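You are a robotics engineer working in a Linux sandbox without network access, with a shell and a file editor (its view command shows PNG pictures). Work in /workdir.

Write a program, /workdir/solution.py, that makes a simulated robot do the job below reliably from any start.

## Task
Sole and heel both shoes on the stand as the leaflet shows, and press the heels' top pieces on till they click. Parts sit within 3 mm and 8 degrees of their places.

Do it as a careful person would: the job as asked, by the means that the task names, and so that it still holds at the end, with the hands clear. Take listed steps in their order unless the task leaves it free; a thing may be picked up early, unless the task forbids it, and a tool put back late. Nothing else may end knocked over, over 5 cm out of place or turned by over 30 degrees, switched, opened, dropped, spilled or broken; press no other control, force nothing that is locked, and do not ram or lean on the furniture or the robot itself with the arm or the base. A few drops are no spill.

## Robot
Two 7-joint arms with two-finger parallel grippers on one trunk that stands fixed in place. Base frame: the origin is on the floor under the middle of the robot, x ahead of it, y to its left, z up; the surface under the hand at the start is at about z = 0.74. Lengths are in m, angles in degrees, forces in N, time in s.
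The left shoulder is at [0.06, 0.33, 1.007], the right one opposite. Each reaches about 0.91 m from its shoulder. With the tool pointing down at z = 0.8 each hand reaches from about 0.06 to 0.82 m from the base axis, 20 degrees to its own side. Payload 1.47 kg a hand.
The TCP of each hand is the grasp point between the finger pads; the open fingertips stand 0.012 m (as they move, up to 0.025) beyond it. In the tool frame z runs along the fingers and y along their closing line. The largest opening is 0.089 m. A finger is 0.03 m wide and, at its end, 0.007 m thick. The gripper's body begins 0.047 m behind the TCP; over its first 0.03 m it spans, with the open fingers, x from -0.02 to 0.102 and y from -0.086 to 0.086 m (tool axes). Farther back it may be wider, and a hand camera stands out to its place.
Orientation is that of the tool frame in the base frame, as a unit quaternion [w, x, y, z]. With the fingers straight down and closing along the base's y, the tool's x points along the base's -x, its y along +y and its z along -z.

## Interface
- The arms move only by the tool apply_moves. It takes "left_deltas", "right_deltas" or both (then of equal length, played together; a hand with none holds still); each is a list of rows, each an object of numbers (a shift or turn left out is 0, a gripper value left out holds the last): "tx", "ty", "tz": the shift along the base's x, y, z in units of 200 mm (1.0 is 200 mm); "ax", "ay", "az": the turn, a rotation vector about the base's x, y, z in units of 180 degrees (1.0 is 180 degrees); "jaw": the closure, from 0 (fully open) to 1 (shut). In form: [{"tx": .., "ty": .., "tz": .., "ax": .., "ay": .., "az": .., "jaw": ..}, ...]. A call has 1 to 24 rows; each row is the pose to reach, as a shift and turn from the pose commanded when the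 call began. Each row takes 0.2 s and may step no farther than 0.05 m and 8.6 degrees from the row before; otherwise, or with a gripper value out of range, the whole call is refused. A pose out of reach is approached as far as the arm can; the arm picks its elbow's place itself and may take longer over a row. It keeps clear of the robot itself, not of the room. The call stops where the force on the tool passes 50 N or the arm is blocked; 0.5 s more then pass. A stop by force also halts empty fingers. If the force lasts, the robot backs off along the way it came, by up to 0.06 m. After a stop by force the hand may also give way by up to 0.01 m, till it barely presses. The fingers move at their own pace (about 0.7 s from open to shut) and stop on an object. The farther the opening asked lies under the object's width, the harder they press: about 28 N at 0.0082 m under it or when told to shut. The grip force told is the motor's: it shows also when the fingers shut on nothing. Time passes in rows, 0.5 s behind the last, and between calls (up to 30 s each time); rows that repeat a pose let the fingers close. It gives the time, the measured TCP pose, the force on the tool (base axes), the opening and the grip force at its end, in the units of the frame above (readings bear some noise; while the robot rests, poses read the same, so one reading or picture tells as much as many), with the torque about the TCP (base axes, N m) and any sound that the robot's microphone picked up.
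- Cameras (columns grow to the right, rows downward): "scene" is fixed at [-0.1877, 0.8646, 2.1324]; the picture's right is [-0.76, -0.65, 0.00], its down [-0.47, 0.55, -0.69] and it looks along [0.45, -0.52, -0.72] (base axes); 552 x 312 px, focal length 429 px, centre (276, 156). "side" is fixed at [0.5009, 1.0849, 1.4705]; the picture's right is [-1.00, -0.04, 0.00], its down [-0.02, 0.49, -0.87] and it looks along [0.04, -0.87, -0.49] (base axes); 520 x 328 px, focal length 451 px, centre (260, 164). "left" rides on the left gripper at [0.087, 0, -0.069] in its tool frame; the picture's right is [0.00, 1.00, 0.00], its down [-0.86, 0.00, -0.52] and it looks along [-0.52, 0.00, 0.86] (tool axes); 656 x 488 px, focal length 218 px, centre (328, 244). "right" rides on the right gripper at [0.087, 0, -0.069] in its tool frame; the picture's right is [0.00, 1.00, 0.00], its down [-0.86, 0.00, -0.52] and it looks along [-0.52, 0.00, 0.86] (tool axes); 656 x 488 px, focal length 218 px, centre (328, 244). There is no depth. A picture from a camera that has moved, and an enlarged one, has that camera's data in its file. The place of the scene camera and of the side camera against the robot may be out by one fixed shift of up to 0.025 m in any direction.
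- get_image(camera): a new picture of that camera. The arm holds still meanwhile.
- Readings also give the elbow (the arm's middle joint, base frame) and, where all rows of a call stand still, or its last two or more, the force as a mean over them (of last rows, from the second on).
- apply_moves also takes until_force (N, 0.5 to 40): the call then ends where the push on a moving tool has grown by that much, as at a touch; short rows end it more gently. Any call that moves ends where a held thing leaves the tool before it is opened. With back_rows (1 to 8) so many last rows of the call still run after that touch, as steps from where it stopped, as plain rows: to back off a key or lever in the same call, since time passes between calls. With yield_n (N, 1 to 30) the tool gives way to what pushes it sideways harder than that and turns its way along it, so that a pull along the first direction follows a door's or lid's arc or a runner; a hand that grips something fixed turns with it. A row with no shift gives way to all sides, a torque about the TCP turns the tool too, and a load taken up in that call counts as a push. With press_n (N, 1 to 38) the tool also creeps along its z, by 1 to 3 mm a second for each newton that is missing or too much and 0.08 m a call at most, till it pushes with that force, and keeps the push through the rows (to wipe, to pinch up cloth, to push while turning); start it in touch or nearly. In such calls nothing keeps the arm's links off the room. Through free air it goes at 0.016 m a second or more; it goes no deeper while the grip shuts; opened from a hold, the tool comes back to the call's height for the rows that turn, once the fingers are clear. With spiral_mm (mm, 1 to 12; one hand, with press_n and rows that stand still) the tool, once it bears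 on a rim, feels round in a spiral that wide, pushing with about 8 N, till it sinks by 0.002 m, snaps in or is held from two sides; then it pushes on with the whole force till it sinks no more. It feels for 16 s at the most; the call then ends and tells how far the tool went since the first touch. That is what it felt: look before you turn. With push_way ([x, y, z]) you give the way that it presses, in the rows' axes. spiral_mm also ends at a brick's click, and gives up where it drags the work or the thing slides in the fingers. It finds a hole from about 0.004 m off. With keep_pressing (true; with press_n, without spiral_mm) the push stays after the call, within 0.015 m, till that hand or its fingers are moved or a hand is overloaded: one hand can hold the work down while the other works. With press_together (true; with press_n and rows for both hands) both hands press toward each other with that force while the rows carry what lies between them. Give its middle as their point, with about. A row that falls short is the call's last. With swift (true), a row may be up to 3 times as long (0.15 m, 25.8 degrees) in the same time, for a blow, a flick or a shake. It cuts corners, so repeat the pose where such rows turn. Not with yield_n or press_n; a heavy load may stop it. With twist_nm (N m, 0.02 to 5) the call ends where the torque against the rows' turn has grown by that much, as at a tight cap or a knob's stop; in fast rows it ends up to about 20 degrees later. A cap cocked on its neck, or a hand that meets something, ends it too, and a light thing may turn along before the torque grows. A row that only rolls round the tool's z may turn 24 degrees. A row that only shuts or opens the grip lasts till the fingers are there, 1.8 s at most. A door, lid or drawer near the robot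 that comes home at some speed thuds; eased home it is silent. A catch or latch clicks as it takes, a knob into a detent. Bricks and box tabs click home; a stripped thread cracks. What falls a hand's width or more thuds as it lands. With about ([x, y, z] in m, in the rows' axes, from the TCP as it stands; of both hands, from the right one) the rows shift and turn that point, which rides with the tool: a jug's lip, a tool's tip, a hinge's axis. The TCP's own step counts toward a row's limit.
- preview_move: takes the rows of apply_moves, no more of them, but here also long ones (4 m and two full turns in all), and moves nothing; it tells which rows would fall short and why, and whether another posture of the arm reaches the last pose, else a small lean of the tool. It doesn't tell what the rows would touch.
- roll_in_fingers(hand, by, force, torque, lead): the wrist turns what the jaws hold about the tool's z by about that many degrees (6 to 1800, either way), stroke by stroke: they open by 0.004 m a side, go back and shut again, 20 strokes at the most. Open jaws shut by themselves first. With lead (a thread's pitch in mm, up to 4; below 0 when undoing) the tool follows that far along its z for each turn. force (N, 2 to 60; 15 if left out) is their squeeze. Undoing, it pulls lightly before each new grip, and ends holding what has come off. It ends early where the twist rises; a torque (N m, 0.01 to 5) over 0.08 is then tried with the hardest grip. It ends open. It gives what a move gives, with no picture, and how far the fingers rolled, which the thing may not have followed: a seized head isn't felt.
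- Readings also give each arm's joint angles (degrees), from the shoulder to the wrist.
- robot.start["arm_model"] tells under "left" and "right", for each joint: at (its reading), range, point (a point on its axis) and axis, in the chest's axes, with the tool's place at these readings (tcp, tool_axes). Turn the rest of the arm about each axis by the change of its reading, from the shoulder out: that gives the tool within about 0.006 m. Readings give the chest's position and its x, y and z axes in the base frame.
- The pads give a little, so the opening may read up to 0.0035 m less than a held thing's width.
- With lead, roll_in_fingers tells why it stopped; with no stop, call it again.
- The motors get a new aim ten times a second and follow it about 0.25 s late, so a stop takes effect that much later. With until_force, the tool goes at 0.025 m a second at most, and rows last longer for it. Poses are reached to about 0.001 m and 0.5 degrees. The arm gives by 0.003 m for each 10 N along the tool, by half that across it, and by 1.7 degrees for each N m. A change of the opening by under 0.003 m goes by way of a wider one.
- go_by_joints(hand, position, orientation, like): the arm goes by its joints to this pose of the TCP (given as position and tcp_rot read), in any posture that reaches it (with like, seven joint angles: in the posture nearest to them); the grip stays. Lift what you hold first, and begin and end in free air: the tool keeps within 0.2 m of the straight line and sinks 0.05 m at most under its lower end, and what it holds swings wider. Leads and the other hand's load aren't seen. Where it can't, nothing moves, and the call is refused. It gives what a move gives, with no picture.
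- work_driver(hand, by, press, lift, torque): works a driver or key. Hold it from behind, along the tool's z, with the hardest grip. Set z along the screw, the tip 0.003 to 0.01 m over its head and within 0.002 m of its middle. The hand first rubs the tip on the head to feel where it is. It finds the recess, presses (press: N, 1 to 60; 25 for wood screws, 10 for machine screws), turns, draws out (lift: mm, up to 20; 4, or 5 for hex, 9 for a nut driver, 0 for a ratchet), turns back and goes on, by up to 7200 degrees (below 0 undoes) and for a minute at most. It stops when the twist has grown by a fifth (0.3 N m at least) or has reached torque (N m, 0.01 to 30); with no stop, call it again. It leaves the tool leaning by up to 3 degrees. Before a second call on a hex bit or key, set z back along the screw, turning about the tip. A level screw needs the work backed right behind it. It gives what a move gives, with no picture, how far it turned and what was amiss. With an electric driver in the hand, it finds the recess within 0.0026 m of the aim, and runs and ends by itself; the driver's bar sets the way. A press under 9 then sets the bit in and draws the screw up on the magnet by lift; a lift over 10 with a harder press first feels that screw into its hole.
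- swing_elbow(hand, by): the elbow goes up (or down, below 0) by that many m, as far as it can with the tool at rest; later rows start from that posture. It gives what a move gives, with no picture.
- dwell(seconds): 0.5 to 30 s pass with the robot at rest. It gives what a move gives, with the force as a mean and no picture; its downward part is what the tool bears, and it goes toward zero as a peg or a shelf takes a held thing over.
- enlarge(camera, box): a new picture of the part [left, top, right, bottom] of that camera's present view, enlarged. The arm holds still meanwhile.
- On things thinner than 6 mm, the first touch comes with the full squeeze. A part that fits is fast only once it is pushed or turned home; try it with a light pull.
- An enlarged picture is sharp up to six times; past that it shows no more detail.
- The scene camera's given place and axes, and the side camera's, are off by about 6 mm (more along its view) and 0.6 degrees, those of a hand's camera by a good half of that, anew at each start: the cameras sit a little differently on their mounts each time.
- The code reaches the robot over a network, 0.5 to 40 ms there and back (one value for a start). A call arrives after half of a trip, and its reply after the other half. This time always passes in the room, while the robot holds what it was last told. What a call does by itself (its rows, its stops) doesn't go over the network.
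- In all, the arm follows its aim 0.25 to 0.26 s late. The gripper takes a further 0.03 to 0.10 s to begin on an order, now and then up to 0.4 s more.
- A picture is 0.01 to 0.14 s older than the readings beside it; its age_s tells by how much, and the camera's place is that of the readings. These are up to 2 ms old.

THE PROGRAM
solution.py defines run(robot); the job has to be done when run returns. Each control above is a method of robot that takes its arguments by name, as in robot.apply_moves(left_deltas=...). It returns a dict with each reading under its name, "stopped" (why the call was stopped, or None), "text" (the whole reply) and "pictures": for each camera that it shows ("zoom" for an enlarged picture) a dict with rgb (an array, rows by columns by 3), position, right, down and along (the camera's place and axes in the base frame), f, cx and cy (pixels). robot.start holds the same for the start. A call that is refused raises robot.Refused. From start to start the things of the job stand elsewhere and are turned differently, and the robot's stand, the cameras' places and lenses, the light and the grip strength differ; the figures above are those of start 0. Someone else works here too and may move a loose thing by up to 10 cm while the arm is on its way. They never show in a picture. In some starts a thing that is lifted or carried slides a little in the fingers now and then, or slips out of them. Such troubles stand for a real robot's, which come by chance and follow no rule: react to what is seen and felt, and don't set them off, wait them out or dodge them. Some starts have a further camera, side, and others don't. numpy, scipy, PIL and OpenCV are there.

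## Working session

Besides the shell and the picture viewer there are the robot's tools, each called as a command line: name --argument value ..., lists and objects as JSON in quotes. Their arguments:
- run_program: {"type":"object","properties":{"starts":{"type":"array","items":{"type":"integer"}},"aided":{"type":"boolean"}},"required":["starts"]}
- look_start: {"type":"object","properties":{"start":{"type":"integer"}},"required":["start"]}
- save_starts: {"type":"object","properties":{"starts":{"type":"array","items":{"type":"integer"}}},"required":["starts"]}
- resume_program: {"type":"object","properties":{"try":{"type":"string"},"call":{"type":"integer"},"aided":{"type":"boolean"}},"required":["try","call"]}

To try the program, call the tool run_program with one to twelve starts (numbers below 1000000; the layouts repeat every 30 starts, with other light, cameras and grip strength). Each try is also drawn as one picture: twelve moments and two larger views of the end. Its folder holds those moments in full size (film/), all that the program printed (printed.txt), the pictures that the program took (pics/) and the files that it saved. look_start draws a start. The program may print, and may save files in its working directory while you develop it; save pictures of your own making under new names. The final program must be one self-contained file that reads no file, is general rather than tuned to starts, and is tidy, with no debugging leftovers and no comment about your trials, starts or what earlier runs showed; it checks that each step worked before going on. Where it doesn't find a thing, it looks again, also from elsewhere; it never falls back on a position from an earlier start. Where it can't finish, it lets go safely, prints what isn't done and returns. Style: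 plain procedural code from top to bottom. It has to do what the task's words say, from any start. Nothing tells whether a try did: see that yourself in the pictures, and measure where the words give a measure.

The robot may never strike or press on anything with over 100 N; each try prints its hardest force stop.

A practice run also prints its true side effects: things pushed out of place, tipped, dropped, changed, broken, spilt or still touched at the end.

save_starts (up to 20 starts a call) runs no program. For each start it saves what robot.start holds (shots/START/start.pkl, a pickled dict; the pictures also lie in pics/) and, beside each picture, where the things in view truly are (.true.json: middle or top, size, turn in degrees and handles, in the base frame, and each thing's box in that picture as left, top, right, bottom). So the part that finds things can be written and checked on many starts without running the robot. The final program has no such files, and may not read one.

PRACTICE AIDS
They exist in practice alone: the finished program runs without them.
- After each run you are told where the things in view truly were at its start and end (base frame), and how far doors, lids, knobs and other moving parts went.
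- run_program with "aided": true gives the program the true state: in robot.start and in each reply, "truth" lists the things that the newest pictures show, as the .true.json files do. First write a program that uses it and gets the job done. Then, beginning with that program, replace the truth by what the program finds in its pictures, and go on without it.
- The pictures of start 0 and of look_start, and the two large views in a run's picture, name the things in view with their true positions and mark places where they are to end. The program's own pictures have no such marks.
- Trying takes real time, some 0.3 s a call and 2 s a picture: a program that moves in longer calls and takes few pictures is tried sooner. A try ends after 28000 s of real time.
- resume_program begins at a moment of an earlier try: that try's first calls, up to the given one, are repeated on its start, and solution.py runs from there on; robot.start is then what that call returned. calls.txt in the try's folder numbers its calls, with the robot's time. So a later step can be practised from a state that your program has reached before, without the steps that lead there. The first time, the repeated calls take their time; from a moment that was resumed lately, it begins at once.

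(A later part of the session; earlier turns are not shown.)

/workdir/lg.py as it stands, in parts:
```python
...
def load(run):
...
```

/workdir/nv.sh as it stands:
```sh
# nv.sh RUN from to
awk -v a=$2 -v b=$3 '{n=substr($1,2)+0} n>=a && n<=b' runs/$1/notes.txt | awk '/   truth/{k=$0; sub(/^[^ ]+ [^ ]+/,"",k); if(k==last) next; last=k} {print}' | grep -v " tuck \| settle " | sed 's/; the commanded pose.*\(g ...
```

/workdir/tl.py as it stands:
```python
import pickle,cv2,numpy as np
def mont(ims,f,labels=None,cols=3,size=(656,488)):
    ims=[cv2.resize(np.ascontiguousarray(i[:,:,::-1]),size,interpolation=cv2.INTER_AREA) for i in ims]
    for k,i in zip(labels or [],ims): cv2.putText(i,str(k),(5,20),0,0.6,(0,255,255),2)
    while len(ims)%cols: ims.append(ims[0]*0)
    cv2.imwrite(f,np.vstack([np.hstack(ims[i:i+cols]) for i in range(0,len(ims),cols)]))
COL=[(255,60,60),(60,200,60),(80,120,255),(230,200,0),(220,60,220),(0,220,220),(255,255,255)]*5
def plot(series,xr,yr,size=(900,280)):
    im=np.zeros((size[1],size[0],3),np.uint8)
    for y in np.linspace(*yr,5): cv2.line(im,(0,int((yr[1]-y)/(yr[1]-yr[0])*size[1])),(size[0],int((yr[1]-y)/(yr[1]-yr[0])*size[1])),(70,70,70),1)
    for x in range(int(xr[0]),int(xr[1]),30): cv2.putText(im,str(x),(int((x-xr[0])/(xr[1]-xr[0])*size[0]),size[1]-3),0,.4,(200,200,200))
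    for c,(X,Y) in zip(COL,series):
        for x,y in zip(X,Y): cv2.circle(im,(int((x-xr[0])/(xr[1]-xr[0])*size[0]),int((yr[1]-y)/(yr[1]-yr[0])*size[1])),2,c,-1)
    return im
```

run_program --starts '[52,46,41,44,30,34,43,59]' --aided true

```text
start 52: the program ran to its end; ended at 3088 s after 1699 calls; force stops 0; side effects: none; picture: runs/027_start52/film.png
truly, at the start (base frame, m): blue shank middle [0.688, -0.413, 0.757], turned -16.0 degrees; right-foot cork filler middle [0.581, -0.382, 0.757], turned -16.0 degrees; right-foot treaded outsole middle [0.638, -0.208, 0.758], turned -16.0 degrees; cream heel lift middle [0.653, -0.318, 0.758], turned -16.0 degrees; brown heel lift middle [0.496, -0.273, 0.758], turned -16.0 degrees; orange heel lift middle [0.733, -0.341, 0.758], turned -16.0 degrees; red heel lift middle [0.577, -0.296, 0.758], turned -16.0 degrees; blue shank middle [0.82, 0.388, 0.757], turned -11.0 degrees; left-foot cork filler middle [0.711, 0.41, 0.757], turned -11.0 degrees; left-foot treaded outsole middle [0.682, 0.229, 0.758], turned -11.0 degrees; cream heel lift middle [0.665, 0.336, 0.758], turned -11.0 degrees; brown heel lift middle [0.827, 0.304, 0.758], turned -11.0 degrees; orange heel lift middle [0.587, 0.351, 0.758], turned -11.0 degrees; red heel lift middle [0.749, 0.319, 0.758], turned -11.0 degrees; black heel top piece middle [0.479, -0.353, 0.759], turned -16.0 degrees; black heel top piece middle [0.607, 0.43, 0.759], turned -11.0 degrees
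truly, at the end (base frame, m): right-foot cork filler middle [0.742, -0.045, 0.868], turned 0.0 degrees; right-foot treaded outsole middle [0.675, -0.046, 0.875], turned 0.0 degrees; cream heel lift middle [0.586, -0.045, 0.884], turned 0.0 degrees; brown heel lift middle [0.587, -0.045, 0.893], turned 0.0 degrees; orange heel lift middle [0.588, -0.045, 0.902], turned 0.0 degrees; red heel lift middle [0.589, -0.045, 0.911], turned 0.0 degrees; blue shank middle [0.662, 0.071, 0.868], turned 1.0 degrees; left-foot cork filler middle [0.742, 0.076, 0.868], turned 1.0 degrees; left-foot treaded outsole middle [0.675, 0.076, 0.875], turned 0.0 degrees; cream heel lift middle [0.586, 0.075, 0.884], turned 0.0 degrees; brown heel lift middle [0.587, 0.075, 0.893], turned 0.0 degrees; orange heel lift middle [0.587, 0.075, 0.902], turned 0.0 degrees; red heel lift middle [0.589, 0.075, 0.911], turned 0.0 degrees; black heel top piece middle [0.401, -0.013, 0.745], turned -85.0 degrees; black heel top piece middle [0.589, -0.045, 0.921], turned 0.0 degrees; right-foot parts board middle [0.62, -0.289, 0.747], turned -106.0 degrees
#1593 2907s FAILED left top piece
Both shoes are soled and heeled.
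cpu 977 elbow -0.3413

start 46: the program ran to its end; ended at 1844 s after 1075 calls; force stops 0; side effects: none; picture: runs/027_start46/film.png
truly, at the start (base frame, m): blue shank middle [0.715, -0.4, 0.757], turned -12.0 degrees; right-foot cork filler middle [0.606, -0.377, 0.757], turned -12.0 degrees; right-foot treaded outsole middle [0.651, -0.199, 0.758], turned -12.0 degrees; cream heel lift middle [0.674, -0.308, 0.758], turned -12.0 degrees; brown heel lift middle [0.514, -0.274, 0.758], turned -12.0 degrees; orange heel lift middle [0.756, -0.326, 0.758], turned -12.0 degrees; red heel lift middle [0.596, -0.292, 0.758], turned -12.0 degrees; blue shank middle [0.734, 0.403, 0.757], turned -3.0 degrees; left-foot cork filler middle [0.622, 0.409, 0.757], turned -3.0 degrees; left-foot treaded outsole middle [0.62, 0.226, 0.758], turned -3.0 degrees; cream heel lift middle [0.588, 0.329, 0.758], turned -3.0 degrees; brown heel lift middle [0.753, 0.321, 0.758], turned -3.0 degrees; orange heel lift middle [0.508, 0.333, 0.758], turned -3.0 degrees; red heel lift middle [0.673, 0.325, 0.758], turned -3.0 degrees; black heel top piece middle [0.503, -0.355, 0.759], turned -12.0 degrees; black heel top piece middle [0.516, 0.414, 0.759], turned -3.0 degrees
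truly, at the end (base frame, m): blue shank middle [0.662, -0.041, 0.868], turned 0.0 degrees; right-foot cork filler middle [0.742, -0.046, 0.868], turned 0.0 degrees; right-foot treaded outsole middle [0.675, -0.046, 0.875], turned 0.0 degrees; cream heel lift middle [0.586, -0.045, 0.884], turned 0.0 degrees; brown heel lift middle [0.587, -0.045, 0.893], turned 0.0 degrees; orange heel lift middle [0.588, -0.045, 0.902], turned 0.0 degrees; red heel lift middle [0.589, -0.045, 0.911], turned 0.0 degrees; blue shank middle [0.734, 0.403, 0.757], turned -3.0 degrees; left-foot cork filler middle [0.742, 0.076, 0.868], turned 0.0 degrees; left-foot treaded outsole middle [0.62, 0.226, 0.758], turned -3.0 degrees; cream heel lift middle [0.588, 0.329, 0.758], turned -3.0 degrees; brown heel lift middle [0.753, 0.321, 0.758], turned -3.0 degrees; orange heel lift middle [0.508, 0.333, 0.758], turned -3.0 degrees; red heel lift middle [0.673, 0.325, 0.758], turned -3.0 degrees; black heel top piece middle [0.589, -0.045, 0.921], turned 0.0 degrees; black heel top piece middle [0.516, 0.414, 0.759], turned -3.0 degrees
#63 111s FAILED left shank
#401 733s FAILED left outsole
Both shoes are soled and heeled.
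cpu 264 elbow -0.3449

start 41: the program ran to its end; ended at 3517 s after 1963 calls; force stops 0; side effects: none; picture: runs/027_start41/film.png
truly, at the start (base frame, m): blue shank middle [0.633, -0.414, 0.757], turned -15.0 degrees; right-foot cork filler middle [0.526, -0.385, 0.757], turned -15.0 degrees; right-foot treaded outsole middle [0.58, -0.211, 0.758], turned -15.0 degrees; cream heel lift middle [0.597, -0.32, 0.758], turned -15.0 degrees; brown heel lift middle [0.439, -0.277, 0.758], turned -15.0 degrees; orange heel lift middle [0.678, -0.343, 0.758], turned -15.0 degrees; red heel lift middle [0.52, -0.299, 0.758], turned -15.0 degrees; blue shank middle [0.702, 0.448, 0.757], turned 11.0 degrees; left-foot cork filler middle [0.593, 0.428, 0.757], turned 11.0 degrees; left-foot treaded outsole middle [0.633, 0.249, 0.758], turned 11.0 degrees; cream heel lift middle [0.578, 0.342, 0.758], turned 11.0 degrees; brown heel lift middle [0.74, 0.373, 0.758], turned 11.0 degrees; orange heel lift middle [0.499, 0.327, 0.758], turned 11.0 degrees; red heel lift middle [0.661, 0.358, 0.758], turned 11.0 degrees; black heel top piece middle [0.423, -0.357, 0.759], turned -15.0 degrees; black heel top piece middle [0.489, 0.408, 0.759], turned 11.0 degrees
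truly, at the end (base frame, m): right-foot cork filler middle [0.691, -0.045, 0.868], turned -1.0 degrees; right-foot treaded outsole middle [0.625, -0.045, 0.875], turned 0.0 degrees; cream heel lift middle [0.536, -0.045, 0.884], turned 0.0 degrees; brown heel lift middle [0.537, -0.045, 0.893], turned 0.0 degrees; orange heel lift middle [0.538, -0.045, 0.902], turned 0.0 degrees; red heel lift middle [0.539, -0.045, 0.911], turned 0.0 degrees; blue shank middle [0.612, 0.071, 0.868], turned 0.0 degrees; left-foot cork filler middle [0.692, 0.075, 0.868], turned 0.0 degrees; left-foot treaded outsole middle [0.625, 0.076, 0.875], turned 0.0 degrees; cream heel lift middle [0.536, 0.075, 0.884], turned 0.0 degrees; brown heel lift middle [0.536, 0.075, 0.893], turned 0.0 degrees; orange heel lift middle [0.538, 0.075, 0.902], turned 0.0 degrees; red heel lift middle [0.539, 0.075, 0.911], turned 0.0 degrees; black heel top piece middle [0.351, -0.013, 0.745], turned -88.0 degrees; black heel top piece middle [0.539, -0.045, 0.921], turned 0.0 degrees; left-foot parts board middle [0.623, 0.33, 0.747], turned -79.0 degrees
#1804 3252s FAILED left top piece
Both shoes are soled and heeled.
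cpu 1284 elbow -0.3502

start 44: the program ran to its end; ended at 3483 s after 1945 calls; force stops 0; side effects: none; picture: runs/027_start44/film.png
truly, at the start (base frame, m): blue shank middle [0.723, -0.434, 0.757], turned 0.0 degrees; right-foot cork filler middle [0.612, -0.435, 0.757], turned 0.0 degrees; right-foot treaded outsole middle [0.617, -0.252, 0.758], turned 0.0 degrees; cream heel lift middle [0.663, -0.353, 0.758], turned 0.0 degrees; brown heel lift middle [0.499, -0.354, 0.758], turned 0.0 degrees; orange heel lift middle [0.747, -0.353, 0.758], turned 0.0 degrees; red heel lift middle [0.583, -0.354, 0.758], turned 0.0 degrees; blue shank middle [0.821, 0.357, 0.757], turned 5.0 degrees; left-foot cork filler middle [0.71, 0.348, 0.757], turned 5.0 degrees; left-foot treaded outsole middle [0.732, 0.166, 0.758], turned 5.0 degrees; cream heel lift middle [0.686, 0.265, 0.758], turned 5.0 degrees; brown heel lift middle [0.85, 0.278, 0.758], turned 5.0 degrees; orange heel lift middle [0.606, 0.258, 0.758], turned 5.0 degrees; red heel lift middle [0.771, 0.272, 0.758], turned 5.0 degrees; black heel top piece middle [0.506, -0.435, 0.759], turned 0.0 degrees; black heel top piece middle [0.604, 0.339, 0.759], turned 5.0 degrees
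truly, at the end (base frame, m): right-foot cork filler middle [0.692, -0.095, 0.868], turned 0.0 degrees; right-foot treaded outsole middle [0.625, -0.096, 0.875], turned 0.0 degrees; cream heel lift middle [0.536, -0.095, 0.884], turned 0.0 degrees; brown heel lift middle [0.537, -0.095, 0.893], turned 0.0 degrees; orange heel lift middle [0.538, -0.094, 0.902], turned 0.0 degrees; red heel lift middle [0.539, -0.094, 0.911], turned 0.0 degrees; blue shank middle [0.612, 0.021, 0.868], turned -1.0 degrees; left-foot cork filler middle [0.692, 0.025, 0.868], turned 0.0 degrees; left-foot treaded outsole middle [0.625, 0.026, 0.875], turned 0.0 degrees; cream heel lift middle [0.536, 0.025, 0.884], turned 0.0 degrees; brown heel lift middle [0.537, 0.025, 0.893], turned 0.0 degrees; orange heel lift middle [0.538, 0.025, 0.902], turned 0.0 degrees; red heel lift middle [0.539, 0.025, 0.911], turned 0.0 degrees; black heel top piece middle [0.354, -0.062, 0.745], turned -78.0 degrees; black heel top piece middle [0.539, -0.095, 0.921], turned 0.0 degrees; right-foot parts board middle [0.623, -0.335, 0.747], turned -90.0 degrees
#1782 3194s FAILED left top piece
Both shoes are soled and heeled.
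cpu 1193 elbow -0.3641

start 30: the program ran to its end; ended at 3577 s after 1998 calls; force stops 0; side effects: none; picture: runs/027_start30/film.png
truly, at the start (base frame, m): blue shank middle [0.71, -0.46, 0.757], turned 15.0 degrees; right-foot cork filler middle [0.602, -0.489, 0.757], turned 15.0 degrees; right-foot treaded outsole middle [0.561, -0.31, 0.758], turned 15.0 degrees; cream heel lift middle [0.631, -0.397, 0.758], turned 15.0 degrees; brown heel lift middle [0.473, -0.439, 0.758], turned 15.0 degrees; orange heel lift middle [0.712, -0.375, 0.758], turned 15.0 degrees; red heel lift middle [0.554, -0.417, 0.758], turned 15.0 degrees; blue shank middle [0.757, 0.328, 0.757], turned 3.0 degrees; left-foot cork filler middle [0.646, 0.323, 0.757], turned 3.0 degrees; left-foot treaded outsole middle [0.661, 0.14, 0.758], turned 3.0 degrees; cream heel lift middle [0.619, 0.24, 0.758], turned 3.0 degrees; brown heel lift middle [0.784, 0.248, 0.758], turned 3.0 degrees; orange heel lift middle [0.539, 0.236, 0.758], turned 3.0 degrees; red heel lift middle [0.704, 0.244, 0.758], turned 3.0 degrees; black heel top piece middle [0.5, -0.516, 0.759], turned 15.0 degrees; black heel top piece middle [0.54, 0.317, 0.759], turned 3.0 degrees
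truly, at the end (base frame, m): blue shank middle [0.612, -0.141, 0.868], turned 0.0 degrees; right-foot cork filler middle [0.692, -0.145, 0.868], turned -1.0 degrees; right-foot treaded outsole middle [0.625, -0.145, 0.875], turned 0.0 degrees; cream heel lift middle [0.536, -0.145, 0.884], turned 0.0 degrees; brown heel lift middle [0.537, -0.145, 0.893], turned 0.0 degrees; orange heel lift middle [0.538, -0.145, 0.902], turned 0.0 degrees; red heel lift middle [0.539, -0.145, 0.911], turned 0.0 degrees; blue shank middle [0.612, -0.029, 0.868], turned 0.0 degrees; left-foot cork filler middle [0.692, -0.024, 0.868], turned 0.0 degrees; left-foot treaded outsole middle [0.625, -0.025, 0.875], turned 0.0 degrees; cream heel lift middle [0.536, -0.025, 0.884], turned 0.0 degrees; brown heel lift middle [0.537, -0.025, 0.893], turned 0.0 degrees; orange heel lift middle [0.538, -0.025, 0.902], turned 1.0 degrees; red heel lift middle [0.539, -0.025, 0.911], turned 0.0 degrees; black heel top piece middle [0.356, -0.116, 0.745], turned -86.0 degrees; black heel top piece middle [0.539, -0.145, 0.921], turned 0.0 degrees
#1809 3250s FAILED left top piece
Both shoes are soled and heeled.
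cpu 1177 elbow -0.3768

start 34: the program ran to its end; ended at 3144 s after 1744 calls; force stops 0; side effects: none; picture: runs/027_start34/film.png
truly, at the start (base frame, m): blue shank middle [0.641, -0.464, 0.757], turned 1.0 degrees; right-foot cork filler middle [0.53, -0.467, 0.757], turned 1.0 degrees; right-foot treaded outsole middle [0.533, -0.283, 0.758], turned 1.0 degrees; cream heel lift middle [0.58, -0.384, 0.758], turned 1.0 degrees; brown heel lift middle [0.416, -0.388, 0.758], turned 1.0 degrees; orange heel lift middle [0.663, -0.382, 0.758], turned 1.0 degrees; red heel lift middle [0.5, -0.386, 0.758], turned 1.0 degrees; blue shank middle [0.668, 0.298, 0.757], turned -4.0 degrees; left-foot cork filler middle [0.557, 0.305, 0.757], turned -4.0 degrees; left-foot treaded outsole middle [0.552, 0.122, 0.758], turned -4.0 degrees; cream heel lift middle [0.522, 0.226, 0.758], turned -4.0 degrees; brown heel lift middle [0.686, 0.215, 0.758], turned -4.0 degrees; orange heel lift middle [0.442, 0.231, 0.758], turned -4.0 degrees; red heel lift middle [0.606, 0.22, 0.758], turned -4.0 degrees; black heel top piece middle [0.424, -0.469, 0.759], turned 1.0 degrees; black heel top piece middle [0.451, 0.311, 0.759], turned -4.0 degrees
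truly, at the end (base frame, m): blue shank middle [0.612, -0.141, 0.868], turned 0.0 degrees; right-foot cork filler middle [0.692, -0.145, 0.868], turned 0.0 degrees; right-foot treaded outsole middle [0.625, -0.145, 0.875], turned 0.0 degrees; cream heel lift middle [0.536, -0.145, 0.884], turned 0.0 degrees; brown heel lift middle [0.537, -0.145, 0.893], turned 0.0 degrees; orange heel lift middle [0.538, -0.145, 0.902], turned 0.0 degrees; red heel lift middle [0.539, -0.145, 0.911], turned 0.0 degrees; blue shank middle [0.612, -0.029, 0.868], turned 0.0 degrees; left-foot cork filler middle [0.692, -0.025, 0.868], turned 0.0 degrees; left-foot treaded outsole middle [0.625, -0.024, 0.875], turned 0.0 degrees; cream heel lift middle [0.536, -0.025, 0.884], turned 0.0 degrees; brown heel lift middle [0.536, -0.025, 0.893], turned 0.0 degrees; orange heel lift middle [0.538, -0.025, 0.902], turned 0.0 degrees; red heel lift middle [0.539, -0.024, 0.911], turned 0.0 degrees; black heel top piece middle [0.352, -0.111, 0.745], turned -87.0 degrees; black heel top piece middle [0.539, -0.145, 0.921], turned 0.0 degrees
#1556 2818s FAILED left top piece
Both shoes are soled and heeled.
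cpu 1055 elbow -0.375

start 43: the program ran to its end; ended at 3528 s after 1975 calls; force stops 0; side effects: none; picture: runs/027_start43/film.png
truly, at the start (base frame, m): blue shank middle [0.582, -0.409, 0.757], turned -14.0 degrees; right-foot cork filler middle [0.474, -0.383, 0.757], turned -14.0 degrees; right-foot treaded outsole middle [0.523, -0.207, 0.758], turned -14.0 degrees; cream heel lift middle [0.543, -0.316, 0.758], turned -14.0 degrees; brown heel lift middle [0.384, -0.278, 0.758], turned -14.0 degrees; orange heel lift middle [0.624, -0.336, 0.758], turned -14.0 degrees; red heel lift middle [0.466, -0.298, 0.758], turned -14.0 degrees; blue shank middle [0.699, 0.425, 0.757], turned -4.0 degrees; left-foot cork filler middle [0.588, 0.434, 0.757], turned -4.0 degrees; left-foot treaded outsole middle [0.581, 0.251, 0.758], turned -4.0 degrees; cream heel lift middle [0.552, 0.355, 0.758], turned -4.0 degrees; brown heel lift middle [0.716, 0.343, 0.758], turned -4.0 degrees; orange heel lift middle [0.472, 0.361, 0.758], turned -4.0 degrees; red heel lift middle [0.636, 0.348, 0.758], turned -4.0 degrees; black heel top piece middle [0.371, -0.358, 0.759], turned -14.0 degrees; black heel top piece middle [0.482, 0.441, 0.759], turned -4.0 degrees
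truly, at the end (base frame, m): blue shank middle [0.612, -0.041, 0.868], turned 0.0 degrees; right-foot cork filler middle [0.692, -0.045, 0.868], turned 0.0 degrees; right-foot treaded outsole middle [0.625, -0.045, 0.875], turned 0.0 degrees; cream heel lift middle [0.536, -0.045, 0.884], turned 0.0 degrees; brown heel lift middle [0.537, -0.045, 0.893], turned 0.0 degrees; orange heel lift middle [0.538, -0.045, 0.902], turned 0.0 degrees; red heel lift middle [0.539, -0.045, 0.911], turned 0.0 degrees; blue shank middle [0.612, 0.071, 0.868], turned 1.0 degrees; left-foot cork filler middle [0.692, 0.075, 0.868], turned 0.0 degrees; left-foot treaded outsole middle [0.625, 0.075, 0.875], turned 0.0 degrees; cream heel lift middle [0.536, 0.075, 0.884], turned 0.0 degrees; brown heel lift middle [0.537, 0.075, 0.893], turned 0.0 degrees; orange heel lift middle [0.538, 0.075, 0.902], turned 0.0 degrees; red heel lift middle [0.539, 0.075, 0.911], turned 0.0 degrees; black heel top piece middle [0.353, -0.011, 0.745], turned -81.0 degrees; black heel top piece middle [0.539, -0.045, 0.921], turned 0.0 degrees
#1827 3282s FAILED left top piece
Both shoes are soled and heeled.
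cpu 1214 elbow -0.3639

start 59: the program ran to its end; ended at 3734 s after 2104 calls; force stops 0; side effects: none; picture: runs/027_start59/film.png
truly, at the start (base frame, m): blue shank middle [0.633, -0.5, 0.757], turned 1.0 degrees; right-foot cork filler middle [0.521, -0.502, 0.757], turned 1.0 degrees; right-foot treaded outsole middle [0.524, -0.319, 0.758], turned 1.0 degrees; cream heel lift middle [0.571, -0.42, 0.758], turned 1.0 degrees; brown heel lift middle [0.408, -0.423, 0.758], turned 1.0 degrees; orange heel lift middle [0.655, -0.418, 0.758], turned 1.0 degrees; red heel lift middle [0.492, -0.422, 0.758], turned 1.0 degrees; blue shank middle [0.617, 0.33, 0.757], turned 8.0 degrees; left-foot cork filler middle [0.506, 0.315, 0.757], turned 8.0 degrees; left-foot treaded outsole middle [0.539, 0.134, 0.758], turned 8.0 degrees; cream heel lift middle [0.488, 0.23, 0.758], turned 8.0 degrees; brown heel lift middle [0.651, 0.253, 0.758], turned 8.0 degrees; orange heel lift middle [0.408, 0.218, 0.758], turned 8.0 degrees; red heel lift middle [0.572, 0.242, 0.758], turned 8.0 degrees; black heel top piece middle [0.415, -0.504, 0.759], turned 1.0 degrees; black heel top piece middle [0.401, 0.299, 0.759], turned 8.0 degrees
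truly, at the end (base frame, m): blue shank middle [0.612, -0.141, 0.868], turned 0.0 degrees; right-foot cork filler middle [0.692, -0.145, 0.868], turned -1.0 degrees; right-foot treaded outsole middle [0.625, -0.146, 0.875], turned 0.0 degrees; cream heel lift middle [0.536, -0.145, 0.884], turned 0.0 degrees; brown heel lift middle [0.537, -0.145, 0.893], turned 0.0 degrees; orange heel lift middle [0.538, -0.145, 0.902], turned 0.0 degrees; red heel lift middle [0.539, -0.145, 0.911], turned 0.0 degrees; blue shank middle [0.612, -0.029, 0.868], turned 0.0 degrees; left-foot cork filler middle [0.691, -0.025, 0.868], turned 1.0 degrees; left-foot treaded outsole middle [0.625, -0.025, 0.875], turned 0.0 degrees; cream heel lift middle [0.536, -0.025, 0.884], turned 0.0 degrees; brown heel lift middle [0.537, -0.025, 0.893], turned 0.0 degrees; orange heel lift middle [0.538, -0.025, 0.902], turned 0.0 degrees; red heel lift middle [0.539, -0.025, 0.911], turned 0.0 degrees; black heel top piece middle [0.351, -0.108, 0.745], turned 90.0 degrees; black heel top piece middle [0.539, -0.145, 0.921], turned 0.0 degrees
#1947 3450s FAILED left top piece
Both shoes are soled and heeled.
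cpu 1402 elbow -0.3748
```

```bash
cd /workdir; sh nv.sh 027_start46 0 64 150; cat > t43.py <<'E'
import sys
from lg import *
views,notes,calls=load(sys.argv[1]); ks=[int(a) for a in sys.argv[2:]]
ks=[min(k for k in views if k>=n) for n in ks]
mont([views[k]['rgb'] for k in ks],'v/a.png',['#%d'%k for k in ks],3,(656,488))
E
python3 t43.py 027_start46 6 10 22 52 55 58
```

```text
#4 11s ===== left shoe
#8 15s identify [590.8 76.9 869.1 | -0.2 0 0] 0.7217 
#20 36s first [590.3 74.9 870.3 | 0 0 0] [0.46, -0.05, -0.83] [-0.15, 0.32, -0.12] [0.8, 0.79, 0.87, 0.82, 0.61, 0.68]
#23 42s shoe [590.3 74.9 871.1 | 0 0 0] [0.43, 0.29, -1.59] [-0.11, 0.33, -0.13] [0.8, 0.78, 0.86, 0.82, 0.62, 0.67]
#26 49s ===== right shoe
#29 51s identify [590 -46.3 869.2 | 0.2 0 0] 0.6019 
#41 74s first [589.8 -45.3 870.6 | 0 0 0] [-0.29, -1.43, -2.78] [-0.35, -0.05, 0.02] [0.75, 0.65, 0.89, 0.69, 0.74, 0.64]
#44 80s shoe [589.8 -45.3 871 | 0 0 0] [-0.26, -1.26, -3.15] [-0.34, -0.06, 0.03] [0.74, 0.64, 0.9, 0.68, 0.74, 0.62]
#48 87s ===== left shank
#49 87s    truth blue shank [0.734, 0.403, 0.757] -3 0 [0.754, 0.76]
#63 111s FAILED left shank
#64 114s ===== right shank
```

View /workdir/v/a.png

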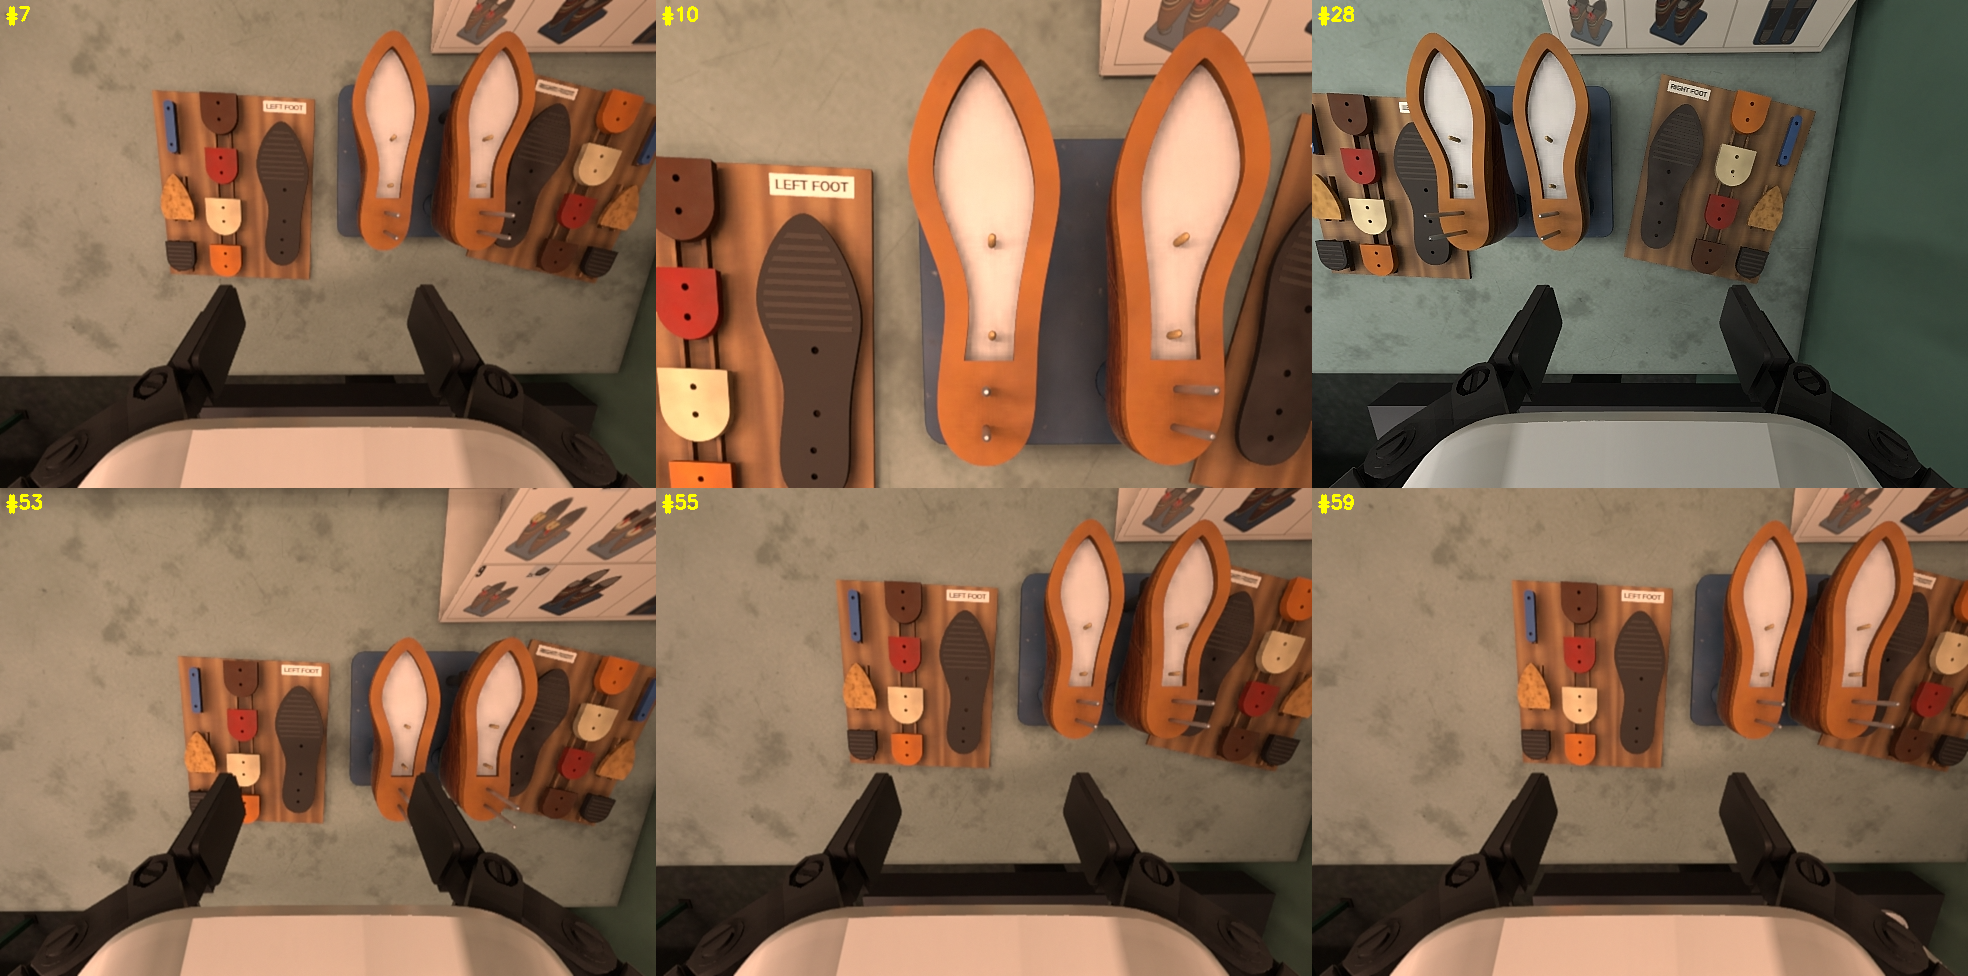

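save_starts --starts '[30,31,32,33,34,35,36,37,38,39,40,41,42,43,44,45,46,47,48,49]'

```text
shots/30: start.pkl, pics/000_scene.true.json, pics/000_right.true.json, pics/000_left.true.json, pics/000_side.true.json
shots/31: start.pkl, pics/000_scene.true.json, pics/000_right.true.json, pics/000_left.true.json, pics/000_side.true.json
shots/32: start.pkl, pics/000_scene.true.json, pics/000_right.true.json, pics/000_left.true.json, pics/000_side.true.json
shots/33: start.pkl, pics/000_scene.true.json, pics/000_right.true.json, pics/000_left.true.json, pics/000_side.true.json
shots/34: start.pkl, pics/000_scene.true.json, pics/000_right.true.json, pics/000_left.true.json, pics/000_side.true.json
shots/35: start.pkl, pics/000_scene.true.json, pics/000_right.true.json, pics/000_left.true.json, pics/000_side.true.json
shots/36: start.pkl, pics/000_scene.true.json, pics/000_right.true.json, pics/000_left.true.json, pics/000_side.true.json
shots/37: start.pkl, pics/000_scene.true.json, pics/000_right.true.json, pics/000_left.true.json, pics/000_side.true.json
shots/38: start.pkl, pics/000_scene.true.json, pics/000_right.true.json, pics/000_left.true.json, pics/000_side.true.json
shots/39: start.pkl, pics/000_scene.true.json, pics/000_right.true.json, pics/000_left.true.json, pics/000_side.true.json
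shots/40: start.pkl, pics/000_scene.true.json, pics/000_right.true.json, pics/000_left.true.json, pics/000_side.true.json
shots/41: start.pkl, pics/000_scene.true.json, pics/000_right.true.json, pics/000_left.true.json, pics/000_side.true.json
shots/42: start.pkl, pics/000_scene.true.json, pics/000_right.true.json, pics/000_left.true.json, pics/000_side.true.json
shots/43: start.pkl, pics/000_scene.true.json, pics/000_right.true.json, pics/000_left.true.json, pics/000_side.true.json
shots/44: start.pkl, pics/000_scene.true.json, pics/000_right.true.json, pics/000_left.true.json, pics/000_side.true.json
shots/45: start.pkl, pics/000_scene.true.json, pics/000_right.true.json, pics/000_left.true.json, pics/000_side.true.json
shots/46: start.pkl, pics/000_scene.true.json, pics/000_right.true.json, pics/000_left.true.json, pics/000_side.true.json
shots/47: start.pkl, pics/000_scene.true.json, pics/000_right.true.json, pics/000_left.true.json, pics/000_side.true.json
shots/48: start.pkl, pics/000_scene.true.json, pics/000_right.true.json, pics/000_left.true.json, pics/000_side.true.json
shots/49: start.pkl, pics/000_scene.true.json, pics/000_right.true.json, pics/000_left.true.json, pics/000_side.true.json
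```

```bash
cd /workdir; ls shots | wc -l; ls shots/0 shots/0/pics; python3 - <<'E'
import json,glob
f=glob.glob('shots/0/**/*left*.true.json',recursive=True)[0]; t=json.load(open(f)); print(str(t)[:900])
E
sh nv.sh 027_start52 1380 1480 150 | head -70
```

```text
50
shots/0:
pics
start.pkl

shots/0/pics:
000_left.json
000_left.png
000_left.true.json
000_right.json
000_right.png
000_right.true.json
000_scene.json
000_scene.png
000_scene.true.json
000_side.json
000_side.png
000_side.true.json
{'time_s': 0.0, 'things': [{'name': 'blue shank', 'centre': [0.71, -0.46, 0.757], 'size': [0.078, 0.015, 0.006], 'yaw': 15.0, 'tilt': 0, 'foot_top_z': [0.754, 0.76], 'box': [45, 280, 81, 308]}, {'name': 'right-foot cork filler', 'centre': [0.602, -0.489, 0.757], 'size': [0.077, 0.056, 0.006], 'yaw': 15.0, 'tilt': 0, 'foot_top_z': [0.754, 0.76], 'box': [0, 233, 33, 270]}, {'name': 'right-foot treaded outsole', 'centre': [0.561, -0.31, 0.758], 'size': [0.244, 0.088, 0.008], 'yaw': 15.0, 'tilt': 0, 'foot_top_z': [0.754, 0.762], 'box': [24, 167, 122, 281]}, {'name': 'cream heel lift', 'centre': [0.631, -0.397, 0.758], 'size': [0.062, 0.06, 0.009], 'yaw': 15.0, 'tilt': 0, 'foot_top_z': [0.754, 0.763], 'box': [49, 252, 97, 282]}, {'name': 'brown heel lift', 'centre': [0.473, -0.439, 0.758], 'size': [0.061, 0.058, 0.009], 'yaw': 15.0, 'tilt': 0, 'foot_top_z': [0.754, 0.763], 'box': [0, 181, 19,
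#1382 2456s measure [768.8 85.3 886.3 | 168.7 4 -16.6] 0.5242 UNDERSIDE
#1382 2456s MISLED (0, 180, 12, True)
#1387 2463s identify [623.1 -19.3 765.6 | 82.9 0 0] 0.4274 UNDERSIDE
#1388 2463s identify [243 469 760.1 | -103.6 13.1 0.6] 0.5 UNDERSIDE
#1389 2463s identify [794.9 -13.6 758.2 | 179.7 20.1 -5.7] 0.4516 UNDERSIDE
#1392 2476s identify [597.7 -2.7 762.2 | 83 -17.8 -0.5] 0.4677 UNDERSIDE
#1393 2476s identify [803.8 -13.4 765 | 140.8 0 0] 0.3387 UNDERSIDE
#1396 2486s identify [587.4 51.4 758.4 | 79.4 -22 4.9] 0.4758 UNDERSIDE
#1397 2486s identify [795.5 40.6 775.4 | 128.3 -13.3 4.9] 0.4274 UNDERSIDE
#1400 2495s identify [856.7 19.7 750.4 | -180 0 0] 0.5242 UNDERSIDE
#1401 2495s identify [837.6 29 781.7 | -173.6 -6.2 -9.6] 0.5161 UNDERSIDE
#1404 2507s identify [677.4 99.3 760.7 | 85.3 16.4 2.9] 0.4113 UNDERSIDE
#1407 2516s identify [763.8 81.4 885.8 | 144.9 0.4 2.7] 0.3871 UNDERSIDE
#1408 2516s identify [642.3 100.6 930.3 | 179.5 5.1 -5.5] 0.5565 UNDERSIDE
#1409 2516s identify [642.5 98.8 923.9 | 179.7 0 0] 0.4677 UNDERSIDE
#1410 2516s identify [734.3 96.9 927.4 | -163.3 1 -21.6] 0.4032 
#1413 2532s identify [769.4 80.4 874.1 | 152.6 0 0] 0.2984 UNDERSIDE
#1414 2532s identify [751.1 82.4 900.5 | 152.3 0 0] 0.2903 UNDERSIDE
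#1415 2532s identify [728 82.9 942.5 | -167.8 -26.1 -2] 0.4194 UNDERSIDE
#1416 2532s identify [644.7 76.1 915.2 | -179.8 0 0] 0.4355 UNDERSIDE
#1419 2548s identify [648.1 72.1 886.7 | -93.9 -18 16.7] 0.4355 UNDERSIDE
#1420 2548s identify [643.8 82.9 912.1 | 174.7 -1.1 7.4] 0.4435 UNDERSIDE
#1421 2548s identify [642.4 84.6 917.4 | 179.9 10.2 3.2] 0.4919 UNDERSIDE
#1421 2548s MISLED None
#1424 2563s identify [622.3 -24.7 759.5 | 82.8 0 0] 0.4435 UNDERSIDE
#1425 2563s identify [795 -13.3 757.9 | 179.6 19.9 -6.9] 0.4516 UNDERSIDE
#1426 2563s identify [761.8 -21.9 743.9 | 0.1 0 0] 0.4032 UNDERSIDE
#1429 2577s identify [598.2 -1 765 | 82.8 -17.8 -0.1] 0.4919 UNDERSIDE
#1430 2577s identify [801.2 -7.4 772.8 | 141.9 0 0] 0.3871 UNDERSIDE
#1433 2588s identify [590.5 46.3 760.6 | 87.9 -1.2 -14.6] 0.4113 UNDERSIDE
#1434 2588s identify [796.9 29.8 750.6 | -179.8 0 0] 0.4919 UNDERSIDE
#1437 2599s identify [856.8 20.1 750.2 | 180 0 0] 0.5081 UNDERSIDE
#1438 2599s identify [856.8 20 750.2 | -180 0 0] 0.5081 UNDERSIDE
#1441 2612s identify [676.3 99.7 761.3 | 85.1 16.4 3.2] 0.3952 UNDERSIDE
#1444 2620s identify [765.9 79.7 882.4 | 145.1 3.3 6.3] 0.4032 UNDERSIDE
#1445 2620s identify [642 83.7 903.2 | -89.3 -1.3 8.3] 0.4758 UNDERSIDE
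#1446 2620s identify [642.3 98.3 923.6 | 179.8 0 0] 0.4758 UNDERSIDE
#1449 2634s identify [761.9 83.3 890.4 | 166.9 -0.9 28.5] 0.4839 UNDERSIDE
#1450 2634s identify [754 81.9 895.6 | 151.7 0 0] 0.3226 UNDERSIDE
#1451 2634s identify [745.2 77.6 908.6 | -152.2 0 0] 0.3065 UNDERSIDE
#1454 2648s identify [646.9 73.6 892.3 | -91.1 -5.7 16.1] 0.4435 UNDERSIDE
#1455 2648s identify [643.7 82.9 909.3 | 174.9 0.4 21.9] 0.5242 UNDERSIDE
#1456 2648s identify [642.2 84.9 917.6 | 179.8 10.3 3.1] 0.4919 UNDERSIDE
#1456 2648s MISLED None
#1459 2662s identify [621.2 -26.4 758.1 | 82.8 0 0] 0.4355 UNDERSIDE
#1460 2662s identify [779.1 -5.7 763.7 | -180 15.1 -5] 0.4274 UNDERSIDE
#1463 2671s identify [594.7 -3 758.5 | 89.5 -1.9 -8.9] 0.4919 UNDERSIDE
#1464 2671s identify [807.4 -29.2 748.2 | 179.7 1.6 2] 0.5242 UNDERSIDE
#1467 2679s identify [590.2 48.9 765.3 | 80.5 -19.5 5] 0.4274 UNDERSIDE
#1470 2686s identify [856.2 19.6 749.8 | 179.9 0 0] 0.4919 UNDERSIDE
#1471 2686s identify [856.2 19.5 749.7 | -179.9 0 0] 0.5081 UNDERSIDE
#1474 2695s identify [677.4 99.7 760.8 | 85.4 16.3 2.8] 0.3871 UNDERSIDE
#1477 2702s identify [765.7 80.1 882.9 | 145.5 3 6.7] 0.3871 UNDERSIDE
#1478 2702s identify [642 100.2 930 | 179.4 4.9 -5.4] 0.5645 UNDERSIDE
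#1479 2702s identify [642.2 98.6 923.8 | 179.9 0 0] 0.4758 UNDERSIDE
```

save_starts --starts '[50,51,52,53,54,55,56,57,58,59,60,61,62,63,64,65,66,67,68,69]'

```text
shots/50: start.pkl, pics/000_scene.true.json, pics/000_right.true.json, pics/000_left.true.json, pics/000_side.true.json
shots/51: start.pkl, pics/000_scene.true.json, pics/000_right.true.json, pics/000_left.true.json, pics/000_side.true.json
shots/52: start.pkl, pics/000_scene.true.json, pics/000_right.true.json, pics/000_left.true.json, pics/000_side.true.json
shots/53: start.pkl, pics/000_scene.true.json, pics/000_right.true.json, pics/000_left.true.json, pics/000_side.true.json
shots/54: start.pkl, pics/000_scene.true.json, pics/000_right.true.json, pics/000_left.true.json, pics/000_side.true.json
shots/55: start.pkl, pics/000_scene.true.json, pics/000_right.true.json, pics/000_left.true.json, pics/000_side.true.json
shots/56: start.pkl, pics/000_scene.true.json, pics/000_right.true.json, pics/000_left.true.json, pics/000_side.true.json
shots/57: start.pkl, pics/000_scene.true.json, pics/000_right.true.json, pics/000_left.true.json, pics/000_side.true.json
shots/58: start.pkl, pics/000_scene.true.json, pics/000_right.true.json, pics/000_left.true.json, pics/000_side.true.json
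shots/59: start.pkl, pics/000_scene.true.json, pics/000_right.true.json, pics/000_left.true.json, pics/000_side.true.json
shots/60: start.pkl, pics/000_scene.true.json, pics/000_right.true.json, pics/000_left.true.json, pics/000_side.true.json
shots/61: start.pkl, pics/000_scene.true.json, pics/000_right.true.json, pics/000_left.true.json, pics/000_side.true.json
shots/62: start.pkl, pics/000_scene.true.json, pics/000_right.true.json, pics/000_left.true.json, pics/000_side.true.json
shots/63: start.pkl, pics/000_scene.true.json, pics/000_right.true.json, pics/000_left.true.json, pics/000_side.true.json
shots/64: start.pkl, pics/000_scene.true.json, pics/000_right.true.json, pics/000_left.true.json, pics/000_side.true.json
shots/65: start.pkl, pics/000_scene.true.json, pics/000_right.true.json, pics/000_left.true.json, pics/000_side.true.json
shots/66: start.pkl, pics/000_scene.true.json, pics/000_right.true.json, pics/000_left.true.json, pics/000_side.true.json
shots/67: start.pkl, pics/000_scene.true.json, pics/000_right.true.json, pics/000_left.true.json, pics/000_side.true.json
shots/68: start.pkl, pics/000_scene.true.json, pics/000_right.true.json, pics/000_left.true.json, pics/000_side.true.json
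shots/69: start.pkl, pics/000_scene.true.json, pics/000_right.true.json, pics/000_left.true.json, pics/000_side.true.json
```

save_starts --starts '[70,71,72,73,74,75,76,77,78,79,80,81,82,83,84,85,86,87,88,89]'

```text
shots/70: start.pkl, pics/000_scene.true.json, pics/000_right.true.json, pics/000_left.true.json, pics/000_side.true.json
shots/71: start.pkl, pics/000_scene.true.json, pics/000_right.true.json, pics/000_left.true.json, pics/000_side.true.json
shots/72: start.pkl, pics/000_scene.true.json, pics/000_right.true.json, pics/000_left.true.json, pics/000_side.true.json
shots/73: start.pkl, pics/000_scene.true.json, pics/000_right.true.json, pics/000_left.true.json, pics/000_side.true.json
shots/74: start.pkl, pics/000_scene.true.json, pics/000_right.true.json, pics/000_left.true.json, pics/000_side.true.json
shots/75: start.pkl, pics/000_scene.true.json, pics/000_right.true.json, pics/000_left.true.json, pics/000_side.true.json
shots/76: start.pkl, pics/000_scene.true.json, pics/000_right.true.json, pics/000_left.true.json, pics/000_side.true.json
shots/77: start.pkl, pics/000_scene.true.json, pics/000_right.true.json, pics/000_left.true.json, pics/000_side.true.json
shots/78: start.pkl, pics/000_scene.true.json, pics/000_right.true.json, pics/000_left.true.json, pics/000_side.true.json
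shots/79: start.pkl, pics/000_scene.true.json, pics/000_right.true.json, pics/000_left.true.json, pics/000_side.true.json
shots/80: start.pkl, pics/000_scene.true.json, pics/000_right.true.json, pics/000_left.true.json, pics/000_side.true.json
shots/81: start.pkl, pics/000_scene.true.json, pics/000_right.true.json, pics/000_left.true.json, pics/000_side.true.json
shots/82: start.pkl, pics/000_scene.true.json, pics/000_right.true.json, pics/000_left.true.json, pics/000_side.true.json
shots/83: start.pkl, pics/000_scene.true.json, pics/000_right.true.json, pics/000_left.true.json, pics/000_side.true.json
shots/84: start.pkl, pics/000_scene.true.json, pics/000_right.true.json, pics/000_left.true.json, pics/000_side.true.json
shots/85: start.pkl, pics/000_scene.true.json, pics/000_right.true.json, pics/000_left.true.json, pics/000_side.true.json
shots/86: start.pkl, pics/000_scene.true.json, pics/000_right.true.json, pics/000_left.true.json, pics/000_side.true.json
shots/87: start.pkl, pics/000_scene.true.json, pics/000_right.true.json, pics/000_left.true.json, pics/000_side.true.json
shots/88: start.pkl, pics/000_scene.true.json, pics/000_right.true.json, pics/000_left.true.json, pics/000_side.true.json
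shots/89: start.pkl, pics/000_scene.true.json, pics/000_right.true.json, pics/000_left.true.json, pics/000_side.true.json
```

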